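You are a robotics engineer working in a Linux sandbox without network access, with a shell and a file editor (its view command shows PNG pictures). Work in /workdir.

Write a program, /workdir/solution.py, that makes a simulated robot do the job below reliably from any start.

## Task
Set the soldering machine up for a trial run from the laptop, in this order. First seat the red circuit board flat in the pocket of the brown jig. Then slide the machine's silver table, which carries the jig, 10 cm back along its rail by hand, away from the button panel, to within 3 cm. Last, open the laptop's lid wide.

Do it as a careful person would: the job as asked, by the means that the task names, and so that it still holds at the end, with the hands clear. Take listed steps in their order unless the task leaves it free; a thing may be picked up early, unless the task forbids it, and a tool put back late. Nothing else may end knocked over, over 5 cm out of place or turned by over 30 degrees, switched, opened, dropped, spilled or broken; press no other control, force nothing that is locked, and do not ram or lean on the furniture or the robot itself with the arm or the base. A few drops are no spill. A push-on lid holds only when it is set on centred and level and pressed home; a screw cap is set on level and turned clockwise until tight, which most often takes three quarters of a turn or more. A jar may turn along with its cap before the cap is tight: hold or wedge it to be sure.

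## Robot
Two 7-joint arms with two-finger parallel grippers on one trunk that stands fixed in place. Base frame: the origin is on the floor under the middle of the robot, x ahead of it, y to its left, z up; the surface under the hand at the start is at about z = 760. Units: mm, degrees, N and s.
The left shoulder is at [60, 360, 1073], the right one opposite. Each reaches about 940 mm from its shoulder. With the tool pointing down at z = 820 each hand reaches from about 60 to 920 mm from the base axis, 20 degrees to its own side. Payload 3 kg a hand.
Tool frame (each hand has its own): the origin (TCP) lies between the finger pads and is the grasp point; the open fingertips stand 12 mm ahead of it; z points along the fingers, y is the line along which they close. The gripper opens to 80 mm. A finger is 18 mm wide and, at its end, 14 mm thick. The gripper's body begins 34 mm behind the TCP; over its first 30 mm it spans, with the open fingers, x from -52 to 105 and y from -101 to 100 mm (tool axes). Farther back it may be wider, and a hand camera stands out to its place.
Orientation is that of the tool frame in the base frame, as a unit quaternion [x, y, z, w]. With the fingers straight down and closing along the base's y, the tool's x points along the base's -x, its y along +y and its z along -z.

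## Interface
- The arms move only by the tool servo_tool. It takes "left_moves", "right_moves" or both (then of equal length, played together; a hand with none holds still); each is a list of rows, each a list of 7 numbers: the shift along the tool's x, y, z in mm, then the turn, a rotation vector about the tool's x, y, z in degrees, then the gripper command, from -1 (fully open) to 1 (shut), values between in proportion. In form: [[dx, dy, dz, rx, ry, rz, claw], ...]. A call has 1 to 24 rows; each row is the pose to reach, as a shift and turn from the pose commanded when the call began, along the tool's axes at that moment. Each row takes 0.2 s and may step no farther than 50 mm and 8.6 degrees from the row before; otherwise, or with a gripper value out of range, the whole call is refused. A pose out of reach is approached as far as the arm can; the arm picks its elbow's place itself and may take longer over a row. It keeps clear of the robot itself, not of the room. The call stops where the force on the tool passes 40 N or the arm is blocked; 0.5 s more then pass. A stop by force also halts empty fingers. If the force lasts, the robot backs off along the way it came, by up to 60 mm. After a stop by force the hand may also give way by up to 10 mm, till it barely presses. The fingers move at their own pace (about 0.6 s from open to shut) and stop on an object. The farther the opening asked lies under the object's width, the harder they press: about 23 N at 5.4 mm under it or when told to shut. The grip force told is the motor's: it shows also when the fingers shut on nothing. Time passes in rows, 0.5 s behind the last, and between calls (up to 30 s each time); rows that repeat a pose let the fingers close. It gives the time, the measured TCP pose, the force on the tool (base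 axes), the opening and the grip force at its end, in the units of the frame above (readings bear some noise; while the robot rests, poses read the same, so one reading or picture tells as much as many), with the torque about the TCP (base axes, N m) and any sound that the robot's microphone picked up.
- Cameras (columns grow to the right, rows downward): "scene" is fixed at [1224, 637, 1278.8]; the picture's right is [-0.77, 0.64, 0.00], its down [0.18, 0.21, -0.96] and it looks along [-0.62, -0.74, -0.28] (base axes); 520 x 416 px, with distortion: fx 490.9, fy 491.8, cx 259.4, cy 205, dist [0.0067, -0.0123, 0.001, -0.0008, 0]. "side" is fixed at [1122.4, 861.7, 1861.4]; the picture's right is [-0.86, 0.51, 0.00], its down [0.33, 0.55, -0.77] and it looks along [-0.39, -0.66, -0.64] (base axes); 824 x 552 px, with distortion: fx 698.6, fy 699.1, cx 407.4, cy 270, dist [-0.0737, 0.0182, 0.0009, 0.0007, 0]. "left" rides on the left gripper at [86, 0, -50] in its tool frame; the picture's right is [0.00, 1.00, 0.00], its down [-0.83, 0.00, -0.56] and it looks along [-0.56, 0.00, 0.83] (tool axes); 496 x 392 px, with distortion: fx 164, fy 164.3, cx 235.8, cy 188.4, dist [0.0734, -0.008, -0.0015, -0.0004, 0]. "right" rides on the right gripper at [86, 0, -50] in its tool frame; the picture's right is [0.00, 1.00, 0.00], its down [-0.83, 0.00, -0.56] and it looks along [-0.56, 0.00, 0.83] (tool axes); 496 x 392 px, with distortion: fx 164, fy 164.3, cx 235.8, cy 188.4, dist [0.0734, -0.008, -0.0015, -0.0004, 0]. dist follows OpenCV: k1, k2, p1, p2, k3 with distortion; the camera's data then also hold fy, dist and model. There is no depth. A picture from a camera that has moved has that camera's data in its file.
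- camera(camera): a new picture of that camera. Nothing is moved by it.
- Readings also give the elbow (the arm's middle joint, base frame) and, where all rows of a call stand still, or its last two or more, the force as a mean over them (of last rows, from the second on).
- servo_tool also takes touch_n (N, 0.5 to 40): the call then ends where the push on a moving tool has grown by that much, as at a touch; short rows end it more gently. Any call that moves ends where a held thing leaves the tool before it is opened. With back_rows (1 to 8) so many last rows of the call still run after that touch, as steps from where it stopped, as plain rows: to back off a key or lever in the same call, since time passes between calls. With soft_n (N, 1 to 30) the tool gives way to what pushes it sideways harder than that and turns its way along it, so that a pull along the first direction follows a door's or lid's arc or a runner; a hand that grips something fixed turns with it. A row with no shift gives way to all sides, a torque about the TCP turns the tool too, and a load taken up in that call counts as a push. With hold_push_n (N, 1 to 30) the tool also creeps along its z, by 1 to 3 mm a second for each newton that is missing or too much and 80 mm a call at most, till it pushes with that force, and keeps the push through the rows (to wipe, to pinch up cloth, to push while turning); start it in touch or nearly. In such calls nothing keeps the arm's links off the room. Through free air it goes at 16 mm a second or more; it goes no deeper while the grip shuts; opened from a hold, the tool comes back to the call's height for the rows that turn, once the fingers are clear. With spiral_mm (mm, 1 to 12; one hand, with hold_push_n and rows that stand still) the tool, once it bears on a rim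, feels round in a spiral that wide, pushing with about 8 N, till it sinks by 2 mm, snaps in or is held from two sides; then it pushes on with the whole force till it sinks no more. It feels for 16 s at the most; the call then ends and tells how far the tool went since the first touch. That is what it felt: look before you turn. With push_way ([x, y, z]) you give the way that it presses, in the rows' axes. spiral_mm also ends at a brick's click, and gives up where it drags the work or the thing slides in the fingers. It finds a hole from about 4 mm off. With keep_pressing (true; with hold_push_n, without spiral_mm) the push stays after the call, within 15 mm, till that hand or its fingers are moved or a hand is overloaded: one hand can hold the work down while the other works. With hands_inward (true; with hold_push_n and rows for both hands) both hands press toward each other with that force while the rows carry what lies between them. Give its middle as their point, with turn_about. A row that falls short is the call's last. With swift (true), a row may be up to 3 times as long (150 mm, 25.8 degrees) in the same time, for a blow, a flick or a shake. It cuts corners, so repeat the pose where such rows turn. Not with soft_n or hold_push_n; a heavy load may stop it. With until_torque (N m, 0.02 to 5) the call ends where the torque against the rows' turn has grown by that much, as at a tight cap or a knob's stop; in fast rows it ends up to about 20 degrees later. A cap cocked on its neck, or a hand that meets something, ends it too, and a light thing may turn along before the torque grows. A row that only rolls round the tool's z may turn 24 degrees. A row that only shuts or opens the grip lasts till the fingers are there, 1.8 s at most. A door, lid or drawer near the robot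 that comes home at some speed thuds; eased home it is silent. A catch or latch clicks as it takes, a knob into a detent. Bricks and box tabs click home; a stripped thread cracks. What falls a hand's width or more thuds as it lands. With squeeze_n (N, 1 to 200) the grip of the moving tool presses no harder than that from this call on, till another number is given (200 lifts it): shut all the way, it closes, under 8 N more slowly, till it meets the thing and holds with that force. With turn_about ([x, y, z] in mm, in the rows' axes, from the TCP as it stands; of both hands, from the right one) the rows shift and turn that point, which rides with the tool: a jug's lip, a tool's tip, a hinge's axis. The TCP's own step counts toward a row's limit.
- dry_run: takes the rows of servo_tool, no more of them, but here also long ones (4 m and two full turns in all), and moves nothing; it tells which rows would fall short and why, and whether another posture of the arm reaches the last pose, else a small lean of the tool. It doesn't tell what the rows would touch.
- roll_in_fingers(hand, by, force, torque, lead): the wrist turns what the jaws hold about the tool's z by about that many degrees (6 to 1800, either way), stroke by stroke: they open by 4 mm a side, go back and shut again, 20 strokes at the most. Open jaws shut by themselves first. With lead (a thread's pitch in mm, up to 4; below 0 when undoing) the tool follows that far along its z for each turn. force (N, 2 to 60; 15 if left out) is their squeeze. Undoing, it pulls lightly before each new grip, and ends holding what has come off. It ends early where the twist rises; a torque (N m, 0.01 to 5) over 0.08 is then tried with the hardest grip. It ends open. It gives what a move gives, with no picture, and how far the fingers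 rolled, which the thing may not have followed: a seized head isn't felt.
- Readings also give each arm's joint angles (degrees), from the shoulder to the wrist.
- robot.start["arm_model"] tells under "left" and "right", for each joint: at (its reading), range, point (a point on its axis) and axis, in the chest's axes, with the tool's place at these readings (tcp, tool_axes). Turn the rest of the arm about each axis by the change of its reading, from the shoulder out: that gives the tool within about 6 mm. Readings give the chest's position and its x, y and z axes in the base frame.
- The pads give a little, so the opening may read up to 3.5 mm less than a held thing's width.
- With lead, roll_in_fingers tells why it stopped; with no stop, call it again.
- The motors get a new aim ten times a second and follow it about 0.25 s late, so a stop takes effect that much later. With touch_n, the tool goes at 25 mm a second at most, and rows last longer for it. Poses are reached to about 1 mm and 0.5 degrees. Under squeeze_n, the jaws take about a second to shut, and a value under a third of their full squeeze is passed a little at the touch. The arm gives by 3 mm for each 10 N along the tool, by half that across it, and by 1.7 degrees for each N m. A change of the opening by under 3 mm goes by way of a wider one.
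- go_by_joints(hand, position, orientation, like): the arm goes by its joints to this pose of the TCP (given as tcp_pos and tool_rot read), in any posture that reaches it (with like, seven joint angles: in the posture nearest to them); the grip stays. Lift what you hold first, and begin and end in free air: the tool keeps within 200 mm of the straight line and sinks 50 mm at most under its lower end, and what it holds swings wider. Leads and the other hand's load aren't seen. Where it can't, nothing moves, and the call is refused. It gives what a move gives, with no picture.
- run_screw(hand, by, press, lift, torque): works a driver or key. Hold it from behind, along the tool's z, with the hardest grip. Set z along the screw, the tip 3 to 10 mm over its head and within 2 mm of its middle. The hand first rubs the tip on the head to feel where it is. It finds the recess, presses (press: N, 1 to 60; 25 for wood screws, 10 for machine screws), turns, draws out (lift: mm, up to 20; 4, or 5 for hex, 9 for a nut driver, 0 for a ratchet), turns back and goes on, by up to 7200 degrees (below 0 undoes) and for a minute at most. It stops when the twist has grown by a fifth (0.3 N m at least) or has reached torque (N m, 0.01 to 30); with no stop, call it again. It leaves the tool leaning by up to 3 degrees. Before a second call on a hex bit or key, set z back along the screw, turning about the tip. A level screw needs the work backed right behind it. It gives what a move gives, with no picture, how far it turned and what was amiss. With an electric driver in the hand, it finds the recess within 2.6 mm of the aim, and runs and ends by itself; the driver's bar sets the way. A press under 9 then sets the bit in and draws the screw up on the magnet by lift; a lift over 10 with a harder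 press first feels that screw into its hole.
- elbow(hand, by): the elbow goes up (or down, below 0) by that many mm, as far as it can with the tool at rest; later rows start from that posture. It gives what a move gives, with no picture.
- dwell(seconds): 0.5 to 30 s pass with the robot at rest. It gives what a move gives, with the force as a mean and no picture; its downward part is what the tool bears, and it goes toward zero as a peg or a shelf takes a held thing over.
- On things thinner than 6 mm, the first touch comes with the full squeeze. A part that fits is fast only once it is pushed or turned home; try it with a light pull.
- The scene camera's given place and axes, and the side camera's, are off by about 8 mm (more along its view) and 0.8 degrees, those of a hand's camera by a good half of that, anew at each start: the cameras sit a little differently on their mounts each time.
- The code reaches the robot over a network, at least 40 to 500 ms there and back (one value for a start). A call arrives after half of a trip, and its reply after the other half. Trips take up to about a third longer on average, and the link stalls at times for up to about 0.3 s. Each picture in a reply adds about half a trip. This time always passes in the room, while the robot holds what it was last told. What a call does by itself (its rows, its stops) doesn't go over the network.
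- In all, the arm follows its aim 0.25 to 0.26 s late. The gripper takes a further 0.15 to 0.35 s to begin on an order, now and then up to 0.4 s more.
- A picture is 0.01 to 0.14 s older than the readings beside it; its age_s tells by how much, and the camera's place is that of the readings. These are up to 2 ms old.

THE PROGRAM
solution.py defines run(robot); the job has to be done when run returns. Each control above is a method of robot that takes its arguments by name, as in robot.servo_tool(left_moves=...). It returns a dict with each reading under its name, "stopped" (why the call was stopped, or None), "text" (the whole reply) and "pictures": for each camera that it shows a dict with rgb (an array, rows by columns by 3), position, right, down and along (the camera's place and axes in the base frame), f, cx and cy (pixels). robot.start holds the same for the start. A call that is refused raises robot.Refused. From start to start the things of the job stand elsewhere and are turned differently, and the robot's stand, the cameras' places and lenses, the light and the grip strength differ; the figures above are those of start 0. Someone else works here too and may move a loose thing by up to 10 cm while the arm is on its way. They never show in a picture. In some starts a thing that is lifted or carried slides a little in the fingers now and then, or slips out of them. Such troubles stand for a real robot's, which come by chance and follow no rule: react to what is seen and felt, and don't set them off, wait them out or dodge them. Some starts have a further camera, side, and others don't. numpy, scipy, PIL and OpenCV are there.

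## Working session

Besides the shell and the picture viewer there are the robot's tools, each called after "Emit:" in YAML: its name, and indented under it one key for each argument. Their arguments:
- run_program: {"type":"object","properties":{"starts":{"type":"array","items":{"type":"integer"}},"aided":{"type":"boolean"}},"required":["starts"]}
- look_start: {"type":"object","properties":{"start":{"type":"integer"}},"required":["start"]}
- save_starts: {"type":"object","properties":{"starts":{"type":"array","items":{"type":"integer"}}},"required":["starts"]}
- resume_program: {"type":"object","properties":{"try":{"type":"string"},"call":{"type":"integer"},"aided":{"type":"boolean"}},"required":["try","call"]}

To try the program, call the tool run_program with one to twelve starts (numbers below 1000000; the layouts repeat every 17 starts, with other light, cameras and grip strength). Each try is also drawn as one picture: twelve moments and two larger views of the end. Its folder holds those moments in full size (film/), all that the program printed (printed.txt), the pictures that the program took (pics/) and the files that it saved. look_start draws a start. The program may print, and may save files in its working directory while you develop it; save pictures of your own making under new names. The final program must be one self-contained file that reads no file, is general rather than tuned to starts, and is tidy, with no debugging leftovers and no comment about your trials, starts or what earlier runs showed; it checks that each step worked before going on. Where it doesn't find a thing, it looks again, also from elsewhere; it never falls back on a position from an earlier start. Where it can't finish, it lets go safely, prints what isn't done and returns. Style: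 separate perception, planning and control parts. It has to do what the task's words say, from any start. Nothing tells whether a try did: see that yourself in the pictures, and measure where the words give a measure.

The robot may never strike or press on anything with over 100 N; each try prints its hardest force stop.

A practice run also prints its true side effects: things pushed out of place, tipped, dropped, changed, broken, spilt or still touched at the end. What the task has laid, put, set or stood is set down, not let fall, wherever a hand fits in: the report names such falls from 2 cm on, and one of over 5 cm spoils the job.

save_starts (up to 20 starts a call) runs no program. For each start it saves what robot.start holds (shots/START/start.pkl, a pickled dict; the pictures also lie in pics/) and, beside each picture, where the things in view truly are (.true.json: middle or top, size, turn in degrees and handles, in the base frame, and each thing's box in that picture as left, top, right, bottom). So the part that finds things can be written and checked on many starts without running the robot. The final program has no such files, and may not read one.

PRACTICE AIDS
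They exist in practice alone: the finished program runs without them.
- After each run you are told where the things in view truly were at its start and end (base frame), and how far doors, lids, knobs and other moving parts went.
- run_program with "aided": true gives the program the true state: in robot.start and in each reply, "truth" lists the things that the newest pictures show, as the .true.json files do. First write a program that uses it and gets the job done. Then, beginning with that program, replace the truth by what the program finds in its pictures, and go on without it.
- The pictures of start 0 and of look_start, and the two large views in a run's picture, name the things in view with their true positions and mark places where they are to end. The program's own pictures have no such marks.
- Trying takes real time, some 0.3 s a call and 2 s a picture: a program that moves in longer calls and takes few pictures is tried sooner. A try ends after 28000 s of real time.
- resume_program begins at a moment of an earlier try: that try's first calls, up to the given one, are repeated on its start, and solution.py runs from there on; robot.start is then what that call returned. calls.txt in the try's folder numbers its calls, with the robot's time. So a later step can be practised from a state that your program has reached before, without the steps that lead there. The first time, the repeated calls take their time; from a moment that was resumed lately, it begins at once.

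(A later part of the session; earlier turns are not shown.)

Emit:
run_program:
  starts: [241,242,243,244,245,246,247,248,249,250,251,252]

```text
start 241: the program ran to its end; ended at 149 s after 92 calls; force stops 0; side effects: none; picture: runs/042_start241/film.png
truly, at the start (base frame, mm): circuit board middle [385.0, 29.0, 766.0], turned -140.0 degrees; jig pocket top [780.0, 320.0, 960.0], turned -90.0 degrees; sliding table middle [854.0, 300.0, 929.0], slid to -0.0 (shut 0.0, open 380.0); laptop lid middle [802.0, -215.0, 791.0], turned to -0.0 degrees (shut 0.0, open 135.0); board jig middle [780.0, 320.0, 956.0], turned -90.0 degrees; blue in button middle [695.0, 287.0, 844.0], slid to -0.0 (shut 0.0, open 3.0); green cycle button middle [695.0, 262.0, 844.0], slid to -0.0 (shut 0.0, open 3.0); rubber stamp middle [515.0, -250.0, 794.0], turned -85.0 degrees; white out button middle [695.0, 287.0, 812.0], slid to -0.0 (shut 0.0, open 3.0); yellow reset button middle [695.0, 261.0, 812.0], slid to -0.0 (shut 0.0, open 3.0); tester lid middle [360.0, -410.0, 843.0], turned to -0.0 degrees (shut 0.0, open 105.0); ink pad middle [535.0, -355.0, 766.0], turned -88.0 degrees; circuit board middle [535.0, 341.0, 769.0], turned -91.0 degrees; blue board tray middle [535.0, 249.0, 766.0], turned -90.0 degrees; job card middle [530.0, -110.0, 761.0], turned -93.0 degrees; pen middle [550.0, 420.0, 765.0], turned -8.0 degrees
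truly, at the end (base frame, mm): circuit board middle [880.0, 320.0, 966.0], turned -90.0 degrees; jig pocket top [880.0, 320.0, 960.0], turned -90.0 degrees; sliding table middle [953.0, 300.0, 929.0], slid to 99.8 (shut 0.0, open 380.0); laptop lid middle [962.0, -274.0, 873.0], turned to 127.3 degrees (shut 0.0, open 135.0); circuit board middle [535.0, 341.0, 769.0], turned -91.0 degrees; tester lid middle [360.0, -410.0, 843.0], turned to -0.0 degrees (shut 0.0, open 105.0); blue board tray middle [535.0, 249.0, 766.0], turned -90.0 degrees; pen middle [550.0, 420.0, 765.0], turned -8.0 degrees; test button middle [343.0, -506.0, 813.0], slid to -0.0 (shut 0.0, open 3.0); charger lead middle [583.0, -557.0, 767.0]; board tester plug middle [723.0, -655.0, 830.0], turned -90.0 degrees; board tester middle [365.0, -450.0, 803.0], turned -90.0 degrees; board tester cord middle [591.0, -596.0, 767.0]; ink pad middle [535.0, -355.0, 766.0], turned -88.0 degrees; board jig middle [880.0, 320.0, 956.0], turned -90.0 degrees
truly, parts that move: sliding table slides from 0 (shut) to 380 (open) mm: -0 at the start, -0 to 99.8 on the way, 99.8 at the end; laptop lid turns from 0 (shut) to 135 (open) degrees: -0 at the start, -0 to 127.3 on the way, 127.3 at the end; blue in button slides from 0 (shut) to 3 (open) mm: -0 at the start, -0 to -0 on the way, -0 at the end; green cycle button slides from 0 (shut) to 3 (open) mm: -0 at the start, -0 to -0 on the way, -0 at the end; white out button slides from 0 (shut) to 3 (open) mm: -0 at the start, -0 to -0 on the way, -0 at the end; yellow reset button slides from 0 (shut) to 3 (open) mm: -0 at the start, -0 to -0 on the way, -0 at the end; tester lid turns from 0 (shut) to 105 (open) degrees: -0 at the start, -0 to -0 on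 the way, -0 at the end; test button slides from 0 (shut) to 3 (open) mm: -0 at the start, -0 to -0 on the way, -0 at the end
Done: the board is seated, the table is slid back and the laptop is open.

start 242: the program ran to its end; ended at 159 s after 103 calls; force stops 0; side effects: none; picture: runs/042_start242/film.png
truly, at the start (base frame, mm): circuit board middle [420.0, -52.0, 766.0], turned 176.0 degrees; jig pocket top [780.0, 320.0, 960.0], turned -90.0 degrees; sliding table middle [853.0, 300.0, 929.0], slid to -0.0 (shut 0.0, open 380.0); laptop lid middle [802.0, -215.0, 791.0], turned to -0.0 degrees (shut 0.0, open 135.0); board jig middle [780.0, 320.0, 956.0], turned -90.0 degrees; green cycle button middle [694.0, 262.0, 844.0], slid to -0.0 (shut 0.0, open 3.0); blue in button middle [694.0, 287.0, 844.0], slid to -0.0 (shut 0.0, open 3.0); rubber stamp middle [515.0, -250.0, 794.0], turned -85.0 degrees; yellow reset button middle [694.0, 261.0, 812.0], slid to -0.0 (shut 0.0, open 3.0); white out button middle [694.0, 287.0, 812.0], slid to -0.0 (shut 0.0, open 3.0); circuit board middle [535.0, 228.0, 769.0], turned -91.0 degrees; table power switch middle [695.0, 77.0, 816.0], turned to 12.0 degrees (shut -12.0, open 12.0); red emergency stop middle [681.0, 48.0, 822.0], slid to 0.0 (shut 0.0, open 6.0); blue board tray middle [535.0, 136.0, 766.0], turned -90.0 degrees; ink pad middle [535.0, -355.0, 766.0], turned -88.0 degrees; job card middle [530.0, -110.0, 761.0], turned -93.0 degrees
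truly, at the end (base frame, mm): circuit board middle [880.0, 321.0, 966.0], turned -90.0 degrees; jig pocket top [880.0, 320.0, 960.0], turned -90.0 degrees; sliding table middle [954.0, 300.0, 929.0], slid to 100.3 (shut 0.0, open 380.0); laptop lid middle [963.0, -274.0, 872.0], turned to 127.8 degrees (shut 0.0, open 135.0); tester lid middle [361.0, -410.0, 843.0], turned to -0.0 degrees (shut 0.0, open 105.0); circuit board middle [535.0, 228.0, 769.0], turned -91.0 degrees; pen middle [550.0, 420.0, 765.0], turned -8.0 degrees; test button middle [343.0, -506.0, 813.0], slid to -0.0 (shut 0.0, open 3.0); charger lead middle [583.0, -557.0, 767.0]; circuit board middle [540.0, 504.0, 769.0], turned -90.0 degrees; board tester middle [365.0, -450.0, 803.0], turned -90.0 degrees; board tester plug middle [723.0, -655.0, 830.0], turned -90.0 degrees; board tester cord middle [591.0, -596.0, 767.0]; ink pad middle [535.0, -355.0, 766.0], turned -88.0 degrees; blue board tray middle [535.0, 136.0, 766.0], turned -90.0 degrees; board jig middle [880.0, 320.0, 956.0], turned -90.0 degrees
truly, parts that move: sliding table slides from 0 (shut) to 380 (open) mm: -0 at the start, -0 to 100.3 on the way, 100.3 at the end; laptop lid turns from 0 (shut) to 135 (open) degrees: -0 at the start, -0 to 127.8 on the way, 127.8 at the end; green cycle button slides from 0 (shut) to 3 (open) mm: -0 at the start, -0 to -0 on the way, -0 at the end; blue in button slides from 0 (shut) to 3 (open) mm: -0 at the start, -0 to -0 on the way, -0 at the end; yellow reset button slides from 0 (shut) to 3 (open) mm: -0 at the start, -0 to -0 on the way, -0 at the end; white out button slides from 0 (shut) to 3 (open) mm: -0 at the start, -0 to -0 on the way, -0 at the end; table power switch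 turns from -12 (shut) to 12 (open) degrees: 12 at the start, 12 to 12 on the way, 12 at the end; red emergency stop slides from 0 (shut) to 6 (open) mm: 0 at the start, 0 to 0 on the way, 0 at the end
Done: the board is seated, the table is slid back and the laptop is open.

start 243: the program ran to its end; ended at 162 s after 92 calls; force stops 0; side effects: none; picture: runs/042_start243/film.png
truly, at the start (base frame, mm): circuit board middle [291.0, -223.0, 766.0], turned -162.0 degrees; jig pocket top [780.0, 170.0, 960.0], turned -90.0 degrees; sliding table middle [853.0, 150.0, 929.0], slid to -0.0 (shut 0.0, open 380.0); laptop lid middle [802.0, -365.0, 791.0], turned to -0.0 degrees (shut 0.0, open 135.0); board jig middle [780.0, 170.0, 956.0], turned -90.0 degrees
truly, at the end (base frame, mm): circuit board middle [880.0, 170.0, 966.0], turned -90.0 degrees; jig pocket top [880.0, 170.0, 960.0], turned -90.0 degrees; sliding table middle [953.0, 150.0, 929.0], slid to 99.7 (shut 0.0, open 380.0); laptop lid middle [963.0, -424.0, 872.0], turned to 128.1 degrees (shut 0.0, open 135.0); circuit board middle [540.0, 353.0, 769.0], turned -90.0 degrees; tester lid middle [360.0, -560.0, 843.0], turned to -0.0 degrees (shut 0.0, open 105.0); pen middle [550.0, 270.0, 765.0], turned -8.0 degrees; circuit board middle [540.0, 445.0, 769.0], turned -92.0 degrees; rubber stamp middle [515.0, -400.0, 794.0], turned -85.0 degrees; black board tray middle [540.0, 445.0, 766.0], turned -90.0 degrees; ink pad middle [535.0, -505.0, 766.0], turned -88.0 degrees; blue in button middle [695.0, 137.0, 844.0], slid to -0.0 (shut 0.0, open 3.0); green cycle button middle [695.0, 112.0, 844.0], slid to -0.0 (shut 0.0, open 3.0); circuit board middle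 [540.0, 537.0, 769.0], turned -89.0 degrees; board tester middle [365.0, -600.0, 803.0], turned -90.0 degrees; white out button middle [695.0, 137.0, 812.0], slid to -0.0 (shut 0.0, open 3.0)
truly, parts that move: sliding table slides from 0 (shut) to 380 (open) mm: -0 at the start, -0 to 99.7 on the way, 99.7 at the end; laptop lid turns from 0 (shut) to 135 (open) degrees: -0 at the start, -0 to 128.1 on the way, 128.1 at the end; tester lid turns from 0 (shut) to 105 (open) degrees: -0 at the start, -0 to -0 on the way, -0 at the end; soldering station switch turns from -12 (shut) to 12 (open) degrees: -12 at the start, -12 to -12 on the way, -12 at the end; blue in button slides from 0 (shut) to 3 (open) mm: -0 at the start, -0 to -0 on the way, -0 at the end; green cycle button slides from 0 (shut) to 3 (open) mm: -0 at the start, -0 to -0 on the way, -0 at the end; white out button slides from 0 (shut) to 3 (open) mm: -0 at the start, -0 to -0 on the way, -0 at the end; yellow reset button slides from 0 (shut) to 3 (open) mm: -0 at the start, -0 to -0 on the way, -0 at the end
Done: the board is seated, the table is slid back and the laptop is open.

start 244: the program ran to its end; ended at 167 s after 99 calls; force stops 0; side effects: none; picture: runs/042_start244/film.png
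truly, at the start (base frame, mm): circuit board middle [446.0, -65.0, 766.0], turned -102.0 degrees; jig pocket top [780.0, 220.0, 960.0], turned -90.0 degrees; sliding table middle [854.0, 200.0, 929.0], slid to -0.0 (shut 0.0, open 380.0); laptop lid middle [802.0, -315.0, 791.0], turned to -0.0 degrees (shut 0.0, open 135.0); rubber stamp middle [515.0, -350.0, 794.0], turned -85.0 degrees; board jig middle [780.0, 220.0, 956.0], turned -90.0 degrees; job card middle [530.0, -210.0, 761.0], turned -93.0 degrees; ink pad middle [535.0, -455.0, 766.0], turned -88.0 degrees; red emergency stop middle [681.0, -52.0, 822.0], slid to 0.0 (shut 0.0, open 6.0)
truly, at the end (base frame, mm): circuit board middle [880.0, 220.0, 966.0], turned -90.0 degrees; jig pocket top [881.0, 220.0, 960.0], turned -90.0 degrees; sliding table middle [954.0, 200.0, 929.0], slid to 100.6 (shut 0.0, open 380.0); laptop lid middle [963.0, -374.0, 872.0], turned to 128.0 degrees (shut 0.0, open 135.0); tester lid middle [360.0, -510.0, 843.0], turned to -0.0 degrees (shut 0.0, open 105.0); pen middle [550.0, 320.0, 765.0], turned -8.0 degrees; circuit board middle [535.0, 243.0, 769.0], turned -91.0 degrees; green cycle button middle [695.0, 162.0, 844.0], slid to -0.0 (shut 0.0, open 3.0); ink pad middle [535.0, -455.0, 766.0], turned -88.0 degrees; rubber stamp middle [515.0, -350.0, 794.0], turned -85.0 degrees; white out button middle [695.0, 187.0, 812.0], slid to -0.0 (shut 0.0, open 3.0); circuit board middle [540.0, 519.0, 769.0], turned -90.0 degrees; blue board tray middle [535.0, 151.0, 766.0], turned -90.0 degrees; board tester middle [365.0, -550.0, 803.0], turned -90.0 degrees; yellow reset button middle [695.0, 161.0, 812.0], slid to -0.0 (shut 0.0, open 3.0); test button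 middle [343.0, -606.0, 813.0], slid to -0.0 (shut 0.0, open 3.0)
truly, parts that move: sliding table slides from 0 (shut) to 380 (open) mm: -0 at the start, -0 to 100.6 on the way, 100.6 at the end; laptop lid turns from 0 (shut) to 135 (open) degrees: -0 at the start, -0 to 128 on the way, 128 at the end; red emergency stop slides from 0 (shut) to 6 (open) mm: 0 at the start, 0 to 0 on the way, 0 at the end; tester lid turns from 0 (shut) to 105 (open) degrees: -0 at the start, -0 to -0 on the way, -0 at the end; test button slides from 0 (shut) to 3 (open) mm: -0 at the start, -0 to -0 on the way, -0 at the end; blue in button slides from 0 (shut) to 3 (open) mm: -0 at the start, -0 to -0 on the way, -0 at the end; green cycle button slides from 0 (shut) to 3 (open) mm: -0 at the start, -0 to -0 on the way, -0 at the end; white out button slides from 0 (shut) to 3 (open) mm: -0 at the start, -0 to -0 on the way, -0 at the end
Done: the board is seated, the table is slid back and the laptop is open.

start 245: the program ran to its end; ended at 178 s after 91 calls; force stops 0; side effects: none; picture: runs/042_start245/film.png
truly, at the start (base frame, mm): circuit board middle [273.0, 86.0, 766.0], turned -102.0 degrees; jig pocket top [780.0, 170.0, 960.0], turned -90.0 degrees; sliding table middle [853.0, 150.0, 929.0], slid to -0.0 (shut 0.0, open 380.0); laptop lid middle [802.0, -365.0, 791.0], turned to -0.0 degrees (shut 0.0, open 135.0); board jig middle [780.0, 170.0, 956.0], turned -90.0 degrees; blue in button middle [694.0, 137.0, 844.0], slid to -0.0 (shut 0.0, open 3.0); green cycle button middle [694.0, 112.0, 844.0], slid to -0.0 (shut 0.0, open 3.0); soldering station switch middle [689.0, 513.0, 964.0], turned to -12.0 degrees (shut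 -12.0, open 12.0); soldering iron middle [874.0, 379.0, 905.0], turned -90.0 degrees
truly, at the end (base frame, mm): circuit board middle [881.0, 170.0, 966.0], turned -90.0 degrees; jig pocket top [881.0, 170.0, 960.0], turned -90.0 degrees; sliding table middle [954.0, 150.0, 929.0], slid to 100.6 (shut 0.0, open 380.0); laptop lid middle [964.0, -424.0, 872.0], turned to 128.3 degrees (shut 0.0, open 135.0); tester lid middle [361.0, -560.0, 843.0], turned to -0.0 degrees (shut 0.0, open 105.0); circuit board middle [429.0, 418.0, 769.0], turned -90.0 degrees; pen middle [550.0, 270.0, 765.0], turned -8.0 degrees; rubber stamp middle [515.0, -400.0, 794.0], turned -85.0 degrees; ink pad middle [535.0, -505.0, 766.0], turned -88.0 degrees; blue in button middle [694.0, 137.0, 844.0], slid to -0.0 (shut 0.0, open 3.0); circuit board middle [429.0, 510.0, 769.0], turned -92.0 degrees; circuit board middle [424.0, 142.0, 769.0], turned -91.0 degrees; black board tray middle [429.0, 510.0, 766.0], turned -90.0 degrees; green cycle button middle [694.0, 112.0, 844.0], slid to -0.0 (shut 0.0, open 3.0); board tester middle [365.0, -600.0, 803.0], turned -90.0 degrees; white out button middle [694.0, 137.0, 812.0], slid to -0.0 (shut 0.0, open 3.0)
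truly, parts that move: sliding table slides from 0 (shut) to 380 (open) mm: -0 at the start, -0 to 100.6 on the way, 100.6 at the end; laptop lid turns from 0 (shut) to 135 (open) degrees: -0 at the start, -0 to 128.3 on the way, 128.3 at the end; blue in button slides from 0 (shut) to 3 (open) mm: -0 at the start, -0 to -0 on the way, -0 at the end; green cycle button slides from 0 (shut) to 3 (open) mm: -0 at the start, -0 to -0 on the way, -0 at the end; soldering station switch turns from -12 (shut) to 12 (open) degrees: -12 at the start, -12 to -12 on the way, -12 at the end; tester lid turns from 0 (shut) to 105 (open) degrees: -0 at the start, -0 to -0 on the way, -0 at the end; table power switch turns from -12 (shut) to 12 (open) degrees: 12 at the start, 12 to 12 on the way, 12 at the end; splash guard turns from 0 (shut) to 105 (open) degrees: -0 at the start, -0 to -0 on the way, -0 at the end
Done: the board is seated, the table is slid back and the laptop is open.

start 246: the program ran to its end; ended at 1260 s after 688 calls; force stops 0; side effects: pen was pushed out of place; done tray was pushed out of place; picture: runs/042_start246/film.png
truly, at the start (base frame, mm): circuit board middle [263.0, 71.0, 766.0], turned 147.0 degrees; jig pocket top [780.0, 220.0, 960.0], turned -90.0 degrees; sliding table middle [854.0, 200.0, 929.0], slid to -0.0 (shut 0.0, open 380.0); laptop lid middle [802.0, -315.0, 791.0], turned to -0.0 degrees (shut 0.0, open 135.0); board jig middle [780.0, 220.0, 956.0], turned -90.0 degrees; green cycle button middle [695.0, 162.0, 844.0], slid to -0.0 (shut 0.0, open 3.0); blue in button middle [695.0, 187.0, 844.0], slid to -0.0 (shut 0.0, open 3.0); yellow reset button middle [695.0, 161.0, 812.0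], slid to -0.0 (shut 0.0, open 3.0); white out button middle [695.0, 187.0, 812.0], slid to -0.0 (shut 0.0, open 3.0); circuit board middle [479.0, 192.0, 769.0], turned -91.0 degrees; table power switch middle [695.0, -23.0, 816.0], turned to 12.0 degrees (shut -12.0, open 12.0); red emergency stop middle [681.0, -52.0, 822.0], slid to 0.0 (shut 0.0, open 6.0); blue board tray middle [479.0, 100.0, 766.0], turned -90.0 degrees; rubber stamp middle [515.0, -350.0, 794.0], turned -85.0 degrees; job card middle [530.0, -210.0, 761.0], turned -93.0 degrees
truly, at the end (base frame, mm): circuit board middle [506.0, 222.0, 772.0], turned -127.0 degrees; jig pocket top [780.0, 220.0, 960.0], turned -90.0 degrees; sliding table middle [854.0, 200.0, 929.0], slid to 0.0 (shut 0.0, open 380.0); laptop lid middle [802.0, -315.0, 791.0], turned to -0.0 degrees (shut 0.0, open 135.0); circuit board middle [452.0, 148.0, 769.0], turned -91.0 degrees; pen middle [550.0, 345.0, 765.0], turned -11.0 degrees; blue in button middle [695.0, 187.0, 844.0], slid to -0.0 (shut 0.0, open 3.0); green cycle button middle [695.0, 162.0, 844.0], slid to -0.0 (shut 0.0, open 3.0); blue board tray middle [452.0, 54.0, 766.0], turned -89.0 degrees; white out button middle [695.0, 187.0, 812.0], slid to -0.0 (shut 0.0, open 3.0); yellow reset button middle [695.0, 161.0, 812.0], slid to -0.0 (shut 0.0, open 3.0); board jig middle [780.0, 220.0, 956.0], turned -90.0 degrees; circuit board middle [484.0, 468.0, 769.0], turned -90.0 degrees; red emergency stop middle [681.0, -52.0, 822.0], slid to 0.0 (shut 0.0, open 6.0); circuit board middle [484.0, 560.0, 769.0], turned -92.0 degrees; black board tray middle [484.0, 560.0, 766.0], turned -90.0 degrees
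truly, parts that move: sliding table slides from 0 (shut) to 380 (open) mm: -0 at the start, -0 to -0 on the way, 0 at the end; laptop lid turns from 0 (shut) to 135 (open) degrees: -0 at the start, -0 to -0 on the way, -0 at the end; green cycle button slides from 0 (shut) to 3 (open) mm: -0 at the start, -0 to -0 on the way, -0 at the end; blue in button slides from 0 (shut) to 3 (open) mm: -0 at the start, -0 to -0 on the way, -0 at the end; yellow reset button slides from 0 (shut) to 3 (open) mm: -0 at the start, -0 to -0 on the way, -0 at the end; white out button slides from 0 (shut) to 3 (open) mm: -0 at the start, -0 to -0 on the way, -0 at the end; table power switch turns from -12 (shut) to 12 (open) degrees: 12 at the start, 12 to 12 on the way, 12 at the end; red emergency stop slides from 0 (shut) to 6 (open) mm: 0 at the start, 0 to 0 on the way, 0 at the end
Not done: seat the board, slide the table back, open the laptop, draw the hands clear (the board would not go into the pocket).

start 247: the program ran to its end; ended at 153 s after 93 calls; force stops 0; side effects: none; picture: runs/042_start247/film.png
truly, at the start (base frame, mm): circuit board middle [299.0, 75.0, 766.0], turned -73.0 degrees; jig pocket top [780.0, 320.0, 960.0], turned -90.0 degrees; sliding table middle [853.0, 300.0, 929.0], slid to -0.0 (shut 0.0, open 380.0); laptop lid middle [802.0, -215.0, 791.0], turned to -0.0 degrees (shut 0.0, open 135.0); board jig middle [780.0, 320.0, 956.0], turned -90.0 degrees; soldering station switch middle [689.0, 663.0, 964.0], turned to -12.0 degrees (shut -12.0, open 12.0)
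truly, at the end (base frame, mm): circuit board middle [880.0, 320.0, 966.0], turned -90.0 degrees; jig pocket top [880.0, 320.0, 960.0], turned -90.0 degrees; sliding table middle [954.0, 300.0, 929.0], slid to 100.1 (shut 0.0, open 380.0); laptop lid middle [963.0, -274.0, 872.0], turned to 127.9 degrees (shut 0.0, open 135.0); circuit board middle [429.0, 292.0, 769.0], turned -91.0 degrees; tester lid middle [361.0, -410.0, 843.0], turned to -0.0 degrees (shut 0.0, open 105.0); pen middle [550.0, 420.0, 765.0], turned -8.0 degrees; blue board tray middle [429.0, 200.0, 766.0], turned -90.0 degrees; test button middle [343.0, -506.0, 813.0], slid to -0.0 (shut 0.0, open 3.0); charger lead middle [583.0, -557.0, 767.0]; board tester middle [365.0, -450.0, 803.0], turned -90.0 degrees; board tester plug middle [723.0, -655.0, 830.0], turned -90.0 degrees; board tester cord middle [591.0, -596.0, 767.0]; ink pad middle [535.0, -355.0, 766.0], turned -88.0 degrees; board jig middle [880.0, 320.0, 956.0], turned -90.0 degrees
truly, parts that move: sliding table slides from 0 (shut) to 380 (open) mm: -0 at the start, -0 to 100.1 on the way, 100.1 at the end; laptop lid turns from 0 (shut) to 135 (open) degrees: -0 at the start, -0 to 127.9 on the way, 127.9 at the end; soldering station switch turns from -12 (shut) to 12 (open) degrees: -12 at the start, -12 to -12 on the way, -12 at the end; tester lid turns from 0 (shut) to 105 (open) degrees: -0 at the start, -0 to -0 on the way, -0 at the end; test button slides from 0 (shut) to 3 (open) mm: -0 at the start, -0 to -0 on the way, -0 at the end; table power switch turns from -12 (shut) to 12 (open) degrees: 12 at the start, 12 to 12 on the way, 12 at the end; red emergency stop slides from 0 (shut) to 6 (open) mm: 0 at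 the start, 0 to 0 on the way, 0 at the end; green cycle button slides from 0 (shut) to 3 (open) mm: -0 at the start, -0 to -0 on the way, -0 at the end
Done: the board is seated, the table is slid back and the laptop is open.

start 248: the program ran to its end; ended at 158 s after 97 calls; force stops 0; side effects: none; picture: runs/042_start248/film.png
truly, at the start (base frame, mm): circuit board middle [388.0, 97.0, 766.0], turned -169.0 degrees; jig pocket top [780.0, 220.0, 960.0], turned -90.0 degrees; sliding table middle [854.0, 200.0, 929.0], slid to -0.0 (shut 0.0, open 380.0); laptop lid middle [802.0, -315.0, 791.0], turned to -0.0 degrees (shut 0.0, open 135.0); board jig middle [780.0, 220.0, 956.0], turned -90.0 degrees; blue in button middle [695.0, 187.0, 844.0], slid to -0.0 (shut 0.0, open 3.0); green cycle button middle [695.0, 162.0, 844.0], slid to -0.0 (shut 0.0, open 3.0); white out button middle [695.0, 187.0, 812.0], slid to -0.0 (shut 0.0, open 3.0); yellow reset button middle [695.0, 161.0, 812.0], slid to -0.0 (shut 0.0, open 3.0); soldering station switch middle [689.0, 563.0, 964.0], turned to -12.0 degrees (shut -12.0, open 12.0); red emergency stop middle [681.0, -52.0, 822.0], slid to 0.0 (shut 0.0, open 6.0); rubber stamp middle [515.0, -350.0, 794.0], turned -85.0 degrees; job card middle [530.0, -210.0, 761.0], turned -93.0 degrees; pen middle [550.0, 320.0, 765.0], turned -8.0 degrees; circuit board middle [535.0, 127.0, 769.0], turned -91.0 degrees; table power switch middle [695.0, -23.0, 816.0], turned to 12.0 degrees (shut -12.0, open 12.0)
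truly, at the end (base frame, mm): circuit board middle [881.0, 221.0, 966.0], turned -90.0 degrees; jig pocket top [880.0, 220.0, 960.0], turned -90.0 degrees; sliding table middle [953.0, 200.0, 929.0], slid to 99.9 (shut 0.0, open 380.0); laptop lid middle [963.0, -374.0, 873.0], turned to 127.6 degrees (shut 0.0, open 135.0); tester lid middle [360.0, -510.0, 843.0], turned to -0.0 degrees (shut 0.0, open 105.0); pen middle [550.0, 320.0, 765.0], turned -8.0 degrees; circuit board middle [540.0, 403.0, 769.0], turned -90.0 degrees; blue in button middle [695.0, 187.0, 844.0], slid to -0.0 (shut 0.0, open 3.0); green cycle button middle [695.0, 162.0, 844.0], slid to -0.0 (shut 0.0, open 3.0); ink pad middle [535.0, -455.0, 766.0], turned -88.0 degrees; rubber stamp middle [515.0, -350.0, 794.0], turned -85.0 degrees; circuit board middle [540.0, 495.0, 769.0], turned -92.0 degrees; white out button middle [695.0, 187.0, 812.0], slid to -0.0 (shut 0.0, open 3.0); black board tray middle [540.0, 495.0, 766.0], turned -90.0 degrees; board tester middle [365.0, -550.0, 803.0], turned -90.0 degrees; circuit board middle [535.0, 127.0, 769.0], turned -91.0 degrees
truly, parts that move: sliding table slides from 0 (shut) to 380 (open) mm: -0 at the start, -0 to 99.9 on the way, 99.9 at the end; laptop lid turns from 0 (shut) to 135 (open) degrees: -0 at the start, -0 to 127.6 on the way, 127.6 at the end; blue in button slides from 0 (shut) to 3 (open) mm: -0 at the start, -0 to -0 on the way, -0 at the end; green cycle button slides from 0 (shut) to 3 (open) mm: -0 at the start, -0 to -0 on the way, -0 at the end; white out button slides from 0 (shut) to 3 (open) mm: -0 at the start, -0 to -0 on the way, -0 at the end; yellow reset button slides from 0 (shut) to 3 (open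) mm: -0 at the start, -0 to -0 on the way, -0 at the end; soldering station switch turns from -12 (shut) to 12 (open) degrees: -12 at the start, -12 to -12 on the way, -12 at the end; red emergency stop slides from 0 (shut) to 6 (open) mm: 0 at the start, 0 to 0 on the way, 0 at the end
Done: the board is seated, the table is slid back and the laptop is open.

start 249: the program ran to its end; ended at 221 s after 112 calls; force stops 0; side effects: none; picture: runs/042_start249/film.png
truly, at the start (base frame, mm): circuit board middle [302.0, 134.0, 766.0], turned 130.0 degrees; jig pocket top [780.0, 220.0, 960.0], turned -90.0 degrees; sliding table middle [853.0, 200.0, 929.0], slid to -0.0 (shut 0.0, open 380.0); laptop lid middle [802.0, -315.0, 791.0], turned to -0.0 degrees (shut 0.0, open 135.0); board jig middle [780.0, 220.0, 956.0], turned -90.0 degrees
truly, at the end (base frame, mm): circuit board middle [880.0, 220.0, 966.0], turned 90.0 degrees; jig pocket top [880.0, 220.0, 960.0], turned -90.0 degrees; sliding table middle [953.0, 200.0, 929.0], slid to 99.6 (shut 0.0, open 380.0); laptop lid middle [963.0, -374.0, 873.0], turned to 127.7 degrees (shut 0.0, open 135.0); tester lid middle [361.0, -510.0, 843.0], turned to -0.0 degrees (shut 0.0, open 105.0); pen middle [550.0, 320.0, 765.0], turned -8.0 degrees; blue in button middle [694.0, 187.0, 844.0], slid to -0.0 (shut 0.0, open 3.0); circuit board middle [476.0, 468.0, 769.0], turned -90.0 degrees; circuit board middle [471.0, 192.0, 769.0], turned -91.0 degrees; green cycle button middle [694.0, 162.0, 844.0], slid to -0.0 (shut 0.0, open 3.0); ink pad middle [535.0, -455.0, 766.0], turned -88.0 degrees; rubber stamp middle [515.0, -350.0, 794.0], turned -85.0 degrees; white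 out button middle [694.0, 187.0, 812.0], slid to -0.0 (shut 0.0, open 3.0); board tester middle [365.0, -550.0, 803.0], turned -90.0 degrees; test button middle [343.0, -606.0, 813.0], slid to -0.0 (shut 0.0, open 3.0); yellow reset button middle [694.0, 161.0, 812.0], slid to -0.0 (shut 0.0, open 3.0)
truly, parts that move: sliding table slides from 0 (shut) to 380 (open) mm: -0 at the start, -0 to 99.6 on the way, 99.6 at the end; laptop lid turns from 0 (shut) to 135 (open) degrees: -0 at the start, -0 to 127.7 on the way, 127.7 at the end; tester lid turns from 0 (shut) to 105 (open) degrees: -0 at the start, -0 to -0 on the way, -0 at the end; test button slides from 0 (shut) to 3 (open) mm: -0 at the start, -0 to -0 on the way, -0 at the end; soldering station switch turns from -12 (shut) to 12 (open) degrees: -12 at the start, -12 to -12 on the way, -12 at the end; blue in button slides from 0 (shut) to 3 (open) mm: -0 at the start, -0 to -0 on the way, -0 at the end; green cycle button slides from 0 (shut) to 3 (open) mm: -0 at the start, -0 to -0 on the way, -0 at the end; table power switch turns from -12 (shut) to 12 (open) degrees: 12 at the start, 12 to 12 on the way, 12 at the end
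Done: the board is seated, the table is slid back and the laptop is open.

start 250: the program ran to its end; ended at 178 s after 108 calls; force stops 0; side effects: none; picture: runs/042_start250/film.png
truly, at the start (base frame, mm): circuit board middle [240.0, 169.0, 766.0], turned -94.0 degrees; jig pocket top [780.0, 320.0, 960.0], turned -90.0 degrees; sliding table middle [854.0, 300.0, 929.0], slid to -0.0 (shut 0.0, open 380.0); laptop lid middle [802.0, -215.0, 791.0], turned to -0.0 degrees (shut 0.0, open 135.0); board jig middle [780.0, 320.0, 956.0], turned -90.0 degrees; blue in button middle [695.0, 287.0, 844.0], slid to -0.0 (shut 0.0, open 3.0); green cycle button middle [695.0, 262.0, 844.0], slid to -0.0 (shut 0.0, open 3.0); white out button middle [695.0, 287.0, 812.0], slid to -0.0 (shut 0.0, open 3.0); pen middle [550.0, 420.0, 765.0], turned -8.0 degrees; soldering station switch middle [689.0, 663.0, 964.0], turned to -12.0 degrees (shut -12.0, open 12.0)
truly, at the end (base frame, mm): circuit board middle [880.0, 320.0, 966.0], turned -90.0 degrees; jig pocket top [880.0, 320.0, 960.0], turned -90.0 degrees; sliding table middle [953.0, 300.0, 929.0], slid to 99.9 (shut 0.0, open 380.0); laptop lid middle [963.0, -274.0, 873.0], turned to 127.5 degrees (shut 0.0, open 135.0); tester lid middle [360.0, -410.0, 843.0], turned to -0.0 degrees (shut 0.0, open 105.0); circuit board middle [386.0, 292.0, 769.0], turned -91.0 degrees; pen middle [550.0, 420.0, 765.0], turned -8.0 degrees; test button middle [343.0, -506.0, 813.0], slid to -0.0 (shut 0.0, open 3.0); blue board tray middle [386.0, 200.0, 766.0], turned -90.0 degrees; charger lead middle [583.0, -557.0, 767.0]; board tester middle [365.0, -450.0, 803.0], turned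 -90.0 degrees; board tester plug middle [723.0, -655.0, 830.0], turned -90.0 degrees; board tester cord middle [591.0, -596.0, 767.0]; ink pad middle [535.0, -355.0, 766.0], turned -88.0 degrees; board jig middle [880.0, 320.0, 956.0], turned -90.0 degrees
truly, parts that move: sliding table slides from 0 (shut) to 380 (open) mm: -0 at the start, -0 to 99.9 on the way, 99.9 at the end; laptop lid turns from 0 (shut) to 135 (open) degrees: -0 at the start, -0 to 127.5 on the way, 127.5 at the end; blue in button slides from 0 (shut) to 3 (open) mm: -0 at the start, -0 to -0 on the way, -0 at the end; green cycle button slides from 0 (shut) to 3 (open) mm: -0 at the start, -0 to -0 on the way, -0 at the end; white out button slides from 0 (shut) to 3 (open) mm: -0 at the start, -0 to -0 on the way, -0 at the end; soldering station switch turns from -12 (shut) to 12 (open) degrees: -12 at the start, -12 to -12 on the way, -12 at the end; tester lid turns from 0 (shut) to 105 (open) degrees: -0 at the start, -0 to -0 on the way, -0 at the end; test button slides from 0 (shut) to 3 (open) mm: -0 at the start, -0 to -0 on the way, -0 at the end
Done: the board is seated, the table is slid back and the laptop is open.

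start 251: the program ran to its end; ended at 164 s after 90 calls; force stops 0; side effects: none; picture: runs/042_start251/film.png
truly, at the start (base frame, mm): circuit board middle [445.0, -62.0, 766.0], turned 10.0 degrees; jig pocket top [780.0, 320.0, 960.0], turned -90.0 degrees; sliding table middle [854.0, 300.0, 929.0], slid to -0.0 (shut 0.0, open 380.0); laptop lid middle [802.0, -215.0, 791.0], turned to -0.0 degrees (shut 0.0, open 135.0); board jig middle [780.0, 320.0, 956.0], turned -90.0 degrees; blue in button middle [695.0, 287.0, 844.0], slid to -0.0 (shut 0.0, open 3.0); green cycle button middle [695.0, 262.0, 844.0], slid to -0.0 (shut 0.0, open 3.0)
truly, at the end (base frame, mm): circuit board middle [880.0, 320.0, 966.0], turned 90.0 degrees; jig pocket top [881.0, 320.0, 960.0], turned -90.0 degrees; sliding table middle [954.0, 300.0, 929.0], slid to 100.5 (shut 0.0, open 380.0); laptop lid middle [963.0, -274.0, 873.0], turned to 127.7 degrees (shut 0.0, open 135.0); tester lid middle [360.0, -410.0, 843.0], turned to -0.0 degrees (shut 0.0, open 105.0); circuit board middle [535.0, 236.0, 769.0], turned -91.0 degrees; pen middle [550.0, 420.0, 765.0], turned -8.0 degrees; test button middle [343.0, -506.0, 813.0], slid to -0.0 (shut 0.0, open 3.0); charger lead middle [583.0, -557.0, 767.0]; circuit board middle [540.0, 512.0, 769.0], turned -90.0 degrees; board tester middle [365.0, -450.0, 803.0], turned -90.0 degrees; board tester plug middle [723.0, -655.0, 830.0], turned -90.0 degrees; board tester cord middle [591.0, -596.0, 767.0]; blue board tray middle [535.0, 144.0, 766.0], turned -90.0 degrees; ink pad middle [535.0, -355.0, 766.0], turned -88.0 degrees; board jig middle [881.0, 320.0, 956.0], turned -90.0 degrees
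truly, parts that move: sliding table slides from 0 (shut) to 380 (open) mm: -0 at the start, -0 to 100.5 on the way, 100.5 at the end; laptop lid turns from 0 (shut) to 135 (open) degrees: -0 at the start, -0 to 127.7 on the way, 127.7 at the end; blue in button slides from 0 (shut) to 3 (open) mm: -0 at the start, -0 to -0 on the way, -0 at the end; green cycle button slides from 0 (shut) to 3 (open) mm: -0 at the start, -0 to -0 on the way, -0 at the end; tester lid turns from 0 (shut) to 105 (open) degrees: -0 at the start, -0 to -0 on the way, -0 at the end; test button slides from 0 (shut) to 3 (open) mm: -0 at the start, -0 to -0 on the way, -0 at the end; red emergency stop slides from 0 (shut) to 6 (open) mm: 0 at the start, 0 to 0 on the way, 0 at the end; white out button slides from 0 (shut) to 3 (open) mm: -0 at the start, -0 to -0 on the way, -0 at the end
Done: the board is seated, the table is slid back and the laptop is open.

start 252: the program ran to its end; ended at 157 s after 90 calls; force stops 0; side effects: none; picture: runs/042_start252/film.png
truly, at the start (base frame, mm): circuit board middle [333.0, -163.0, 766.0], turned -78.0 degrees; jig pocket top [780.0, 170.0, 960.0], turned -90.0 degrees; sliding table middle [853.0, 150.0, 929.0], slid to -0.0 (shut 0.0, open 380.0); laptop lid middle [802.0, -365.0, 791.0], turned to -0.0 degrees (shut 0.0, open 135.0); board jig middle [780.0, 170.0, 956.0], turned -90.0 degrees; blue in button middle [695.0, 137.0, 844.0], slid to -0.0 (shut 0.0, open 3.0); green cycle button middle [695.0, 112.0, 844.0], slid to -0.0 (shut 0.0, open 3.0); circuit board middle [535.0, 99.0, 769.0], turned -91.0 degrees; soldering station switch middle [689.0, 513.0, 964.0], turned to -12.0 degrees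 (shut -12.0, open 12.0); table power switch middle [695.0, -73.0, 816.0], turned to 12.0 degrees (shut -12.0, open 12.0)
truly, at the end (base frame, mm): circuit board middle [880.0, 170.0, 966.0], turned -90.0 degrees; jig pocket top [880.0, 170.0, 960.0], turned -90.0 degrees; sliding table middle [954.0, 150.0, 929.0], slid to 100.3 (shut 0.0, open 380.0); laptop lid middle [964.0, -424.0, 872.0], turned to 128.3 degrees (shut 0.0, open 135.0); circuit board middle [540.0, 375.0, 769.0], turned -90.0 degrees; tester lid middle [360.0, -560.0, 843.0], turned to -0.0 degrees (shut 0.0, open 105.0); pen middle [550.0, 270.0, 765.0], turned -8.0 degrees; rubber stamp middle [515.0, -400.0, 794.0], turned -85.0 degrees; circuit board middle [540.0, 467.0, 769.0], turned -92.0 degrees; black board tray middle [540.0, 467.0, 766.0], turned -90.0 degrees; ink pad middle [535.0, -505.0, 766.0], turned -88.0 degrees; blue in button middle [695.0, 137.0, 844.0], slid to -0.0 (shut 0.0, open 3.0); green cycle button middle [695.0, 112.0, 844.0], slid to -0.0 (shut 0.0, open 3.0); white out button middle [695.0, 137.0, 812.0], slid to -0.0 (shut 0.0, open 3.0); board tester middle [365.0, -600.0, 803.0], turned -90.0 degrees; circuit board middle [535.0, 99.0, 769.0], turned -91.0 degrees
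truly, parts that move: sliding table slides from 0 (shut) to 380 (open) mm: -0 at the start, -0 to 100.3 on the way, 100.3 at the end; laptop lid turns from 0 (shut) to 135 (open) degrees: -0 at the start, -0 to 128.3 on the way, 128.3 at the end; blue in button slides from 0 (shut) to 3 (open) mm: -0 at the start, -0 to -0 on the way, -0 at the end; green cycle button slides from 0 (shut) to 3 (open) mm: -0 at the start, -0 to -0 on the way, -0 at the end; soldering station switch turns from -12 (shut) to 12 (open) degrees: -12 at the start, -12 to -12 on the way, -12 at the end; table power switch turns from -12 (shut) to 12 (open) degrees: 12 at the start, 12 to 12 on the way, 12 at the end; tester lid turns from 0 (shut) to 105 (open) degrees: -0 at the start, -0 to -0 on the way, -0 at the end; plus key slides from 0 (shut) to 2 (open) mm: -0 at the start, -0 to -0 on the way, -0 at the end
Done: the board is seated, the table is slid back and the laptop is open.
```

```bash
cd /workdir; ls; ls runs/042_start246; cat runs/042_start246/printed.txt | head -50; cat sheet.py dur.py; cmp solution.py final_v4.py
```

```text
cache
calls.py
cam0.py
crop.py
d1.py
d10.py
d11.py
d12.py
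d13.py
d14.py
d15.py
d16.py
d17.py
d18.py
d19.py
d2.py
d20.py
d21.py
d22.py
d23.py
d3.py
d4.py
d5.py
d6.py
d7.py
d8.py
d9.py
dev.py
dur.py
e1.py
e2.py
e3.py
e4.py
e5.py
e6.py
ed.py
final.sh
final_v1.py
final_v2.py
final_v3.py
final_v4.py
lib0.py
mk.sh
mont.py
pics
runs
sheet.py
shots
solution.py
spy.py
src
src_v1
src_v2
src_v3
src_v4
start0
stress.py
stress2.py
stress3.py
stress4.py
stress5.py
stress6.py
stress7.py
stress8.py
summ.py
t1.py
t2.py
tab.py
v
calls.txt
film
film.png
pics
printed.txt
solution.py
Not done: seat the board, slide the table back, open the laptop, draw the hands clear (the board would not go into the pocket).
import sys,glob,cv2,numpy as np,json
run,a,b=sys.argv[1],int(sys.argv[2]),int(sys.argv[3]); cols=int(sys.argv[4]) if len(sys.argv)>4 else 6
fs=[f for f in sorted(glob.glob(f'runs/{run}/pics/*left.png')) if a<=int(f.split('/')[-1][:3])<=b]
print([(f.split('/')[-1][:3],[round(x) for x in json.load(open(f[:-3]+'json'))['position']]) for f in fs])
ims=[]
for f in fs:
    im=cv2.imread(f)[40:340,90:390]; im=cv2.resize(im,(250,250),interpolation=cv2.INTER_AREA); cv2.putText(im,f.split('/')[-1][:3],(4,16),0,0.55,(0,255,255),1); ims.append(im)
while len(ims)%cols: ims.append(ims[0]*0)
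cv2.imwrite('v/a.png',np.vstack([np.hstack(ims[i:i+cols]) for i in range(0,len(ims),cols)]))
import sys
t=0;o=[]
for l in open(f'runs/{sys.argv[1]}/calls.txt'):
    n,s,_,k=l.split()[:4]; o.append(f"{n}{k[0].upper()}:{float(s)-t:.1f}"); t=float(s)
print(' '.join(o[int(sys.argv[2]):]))
```

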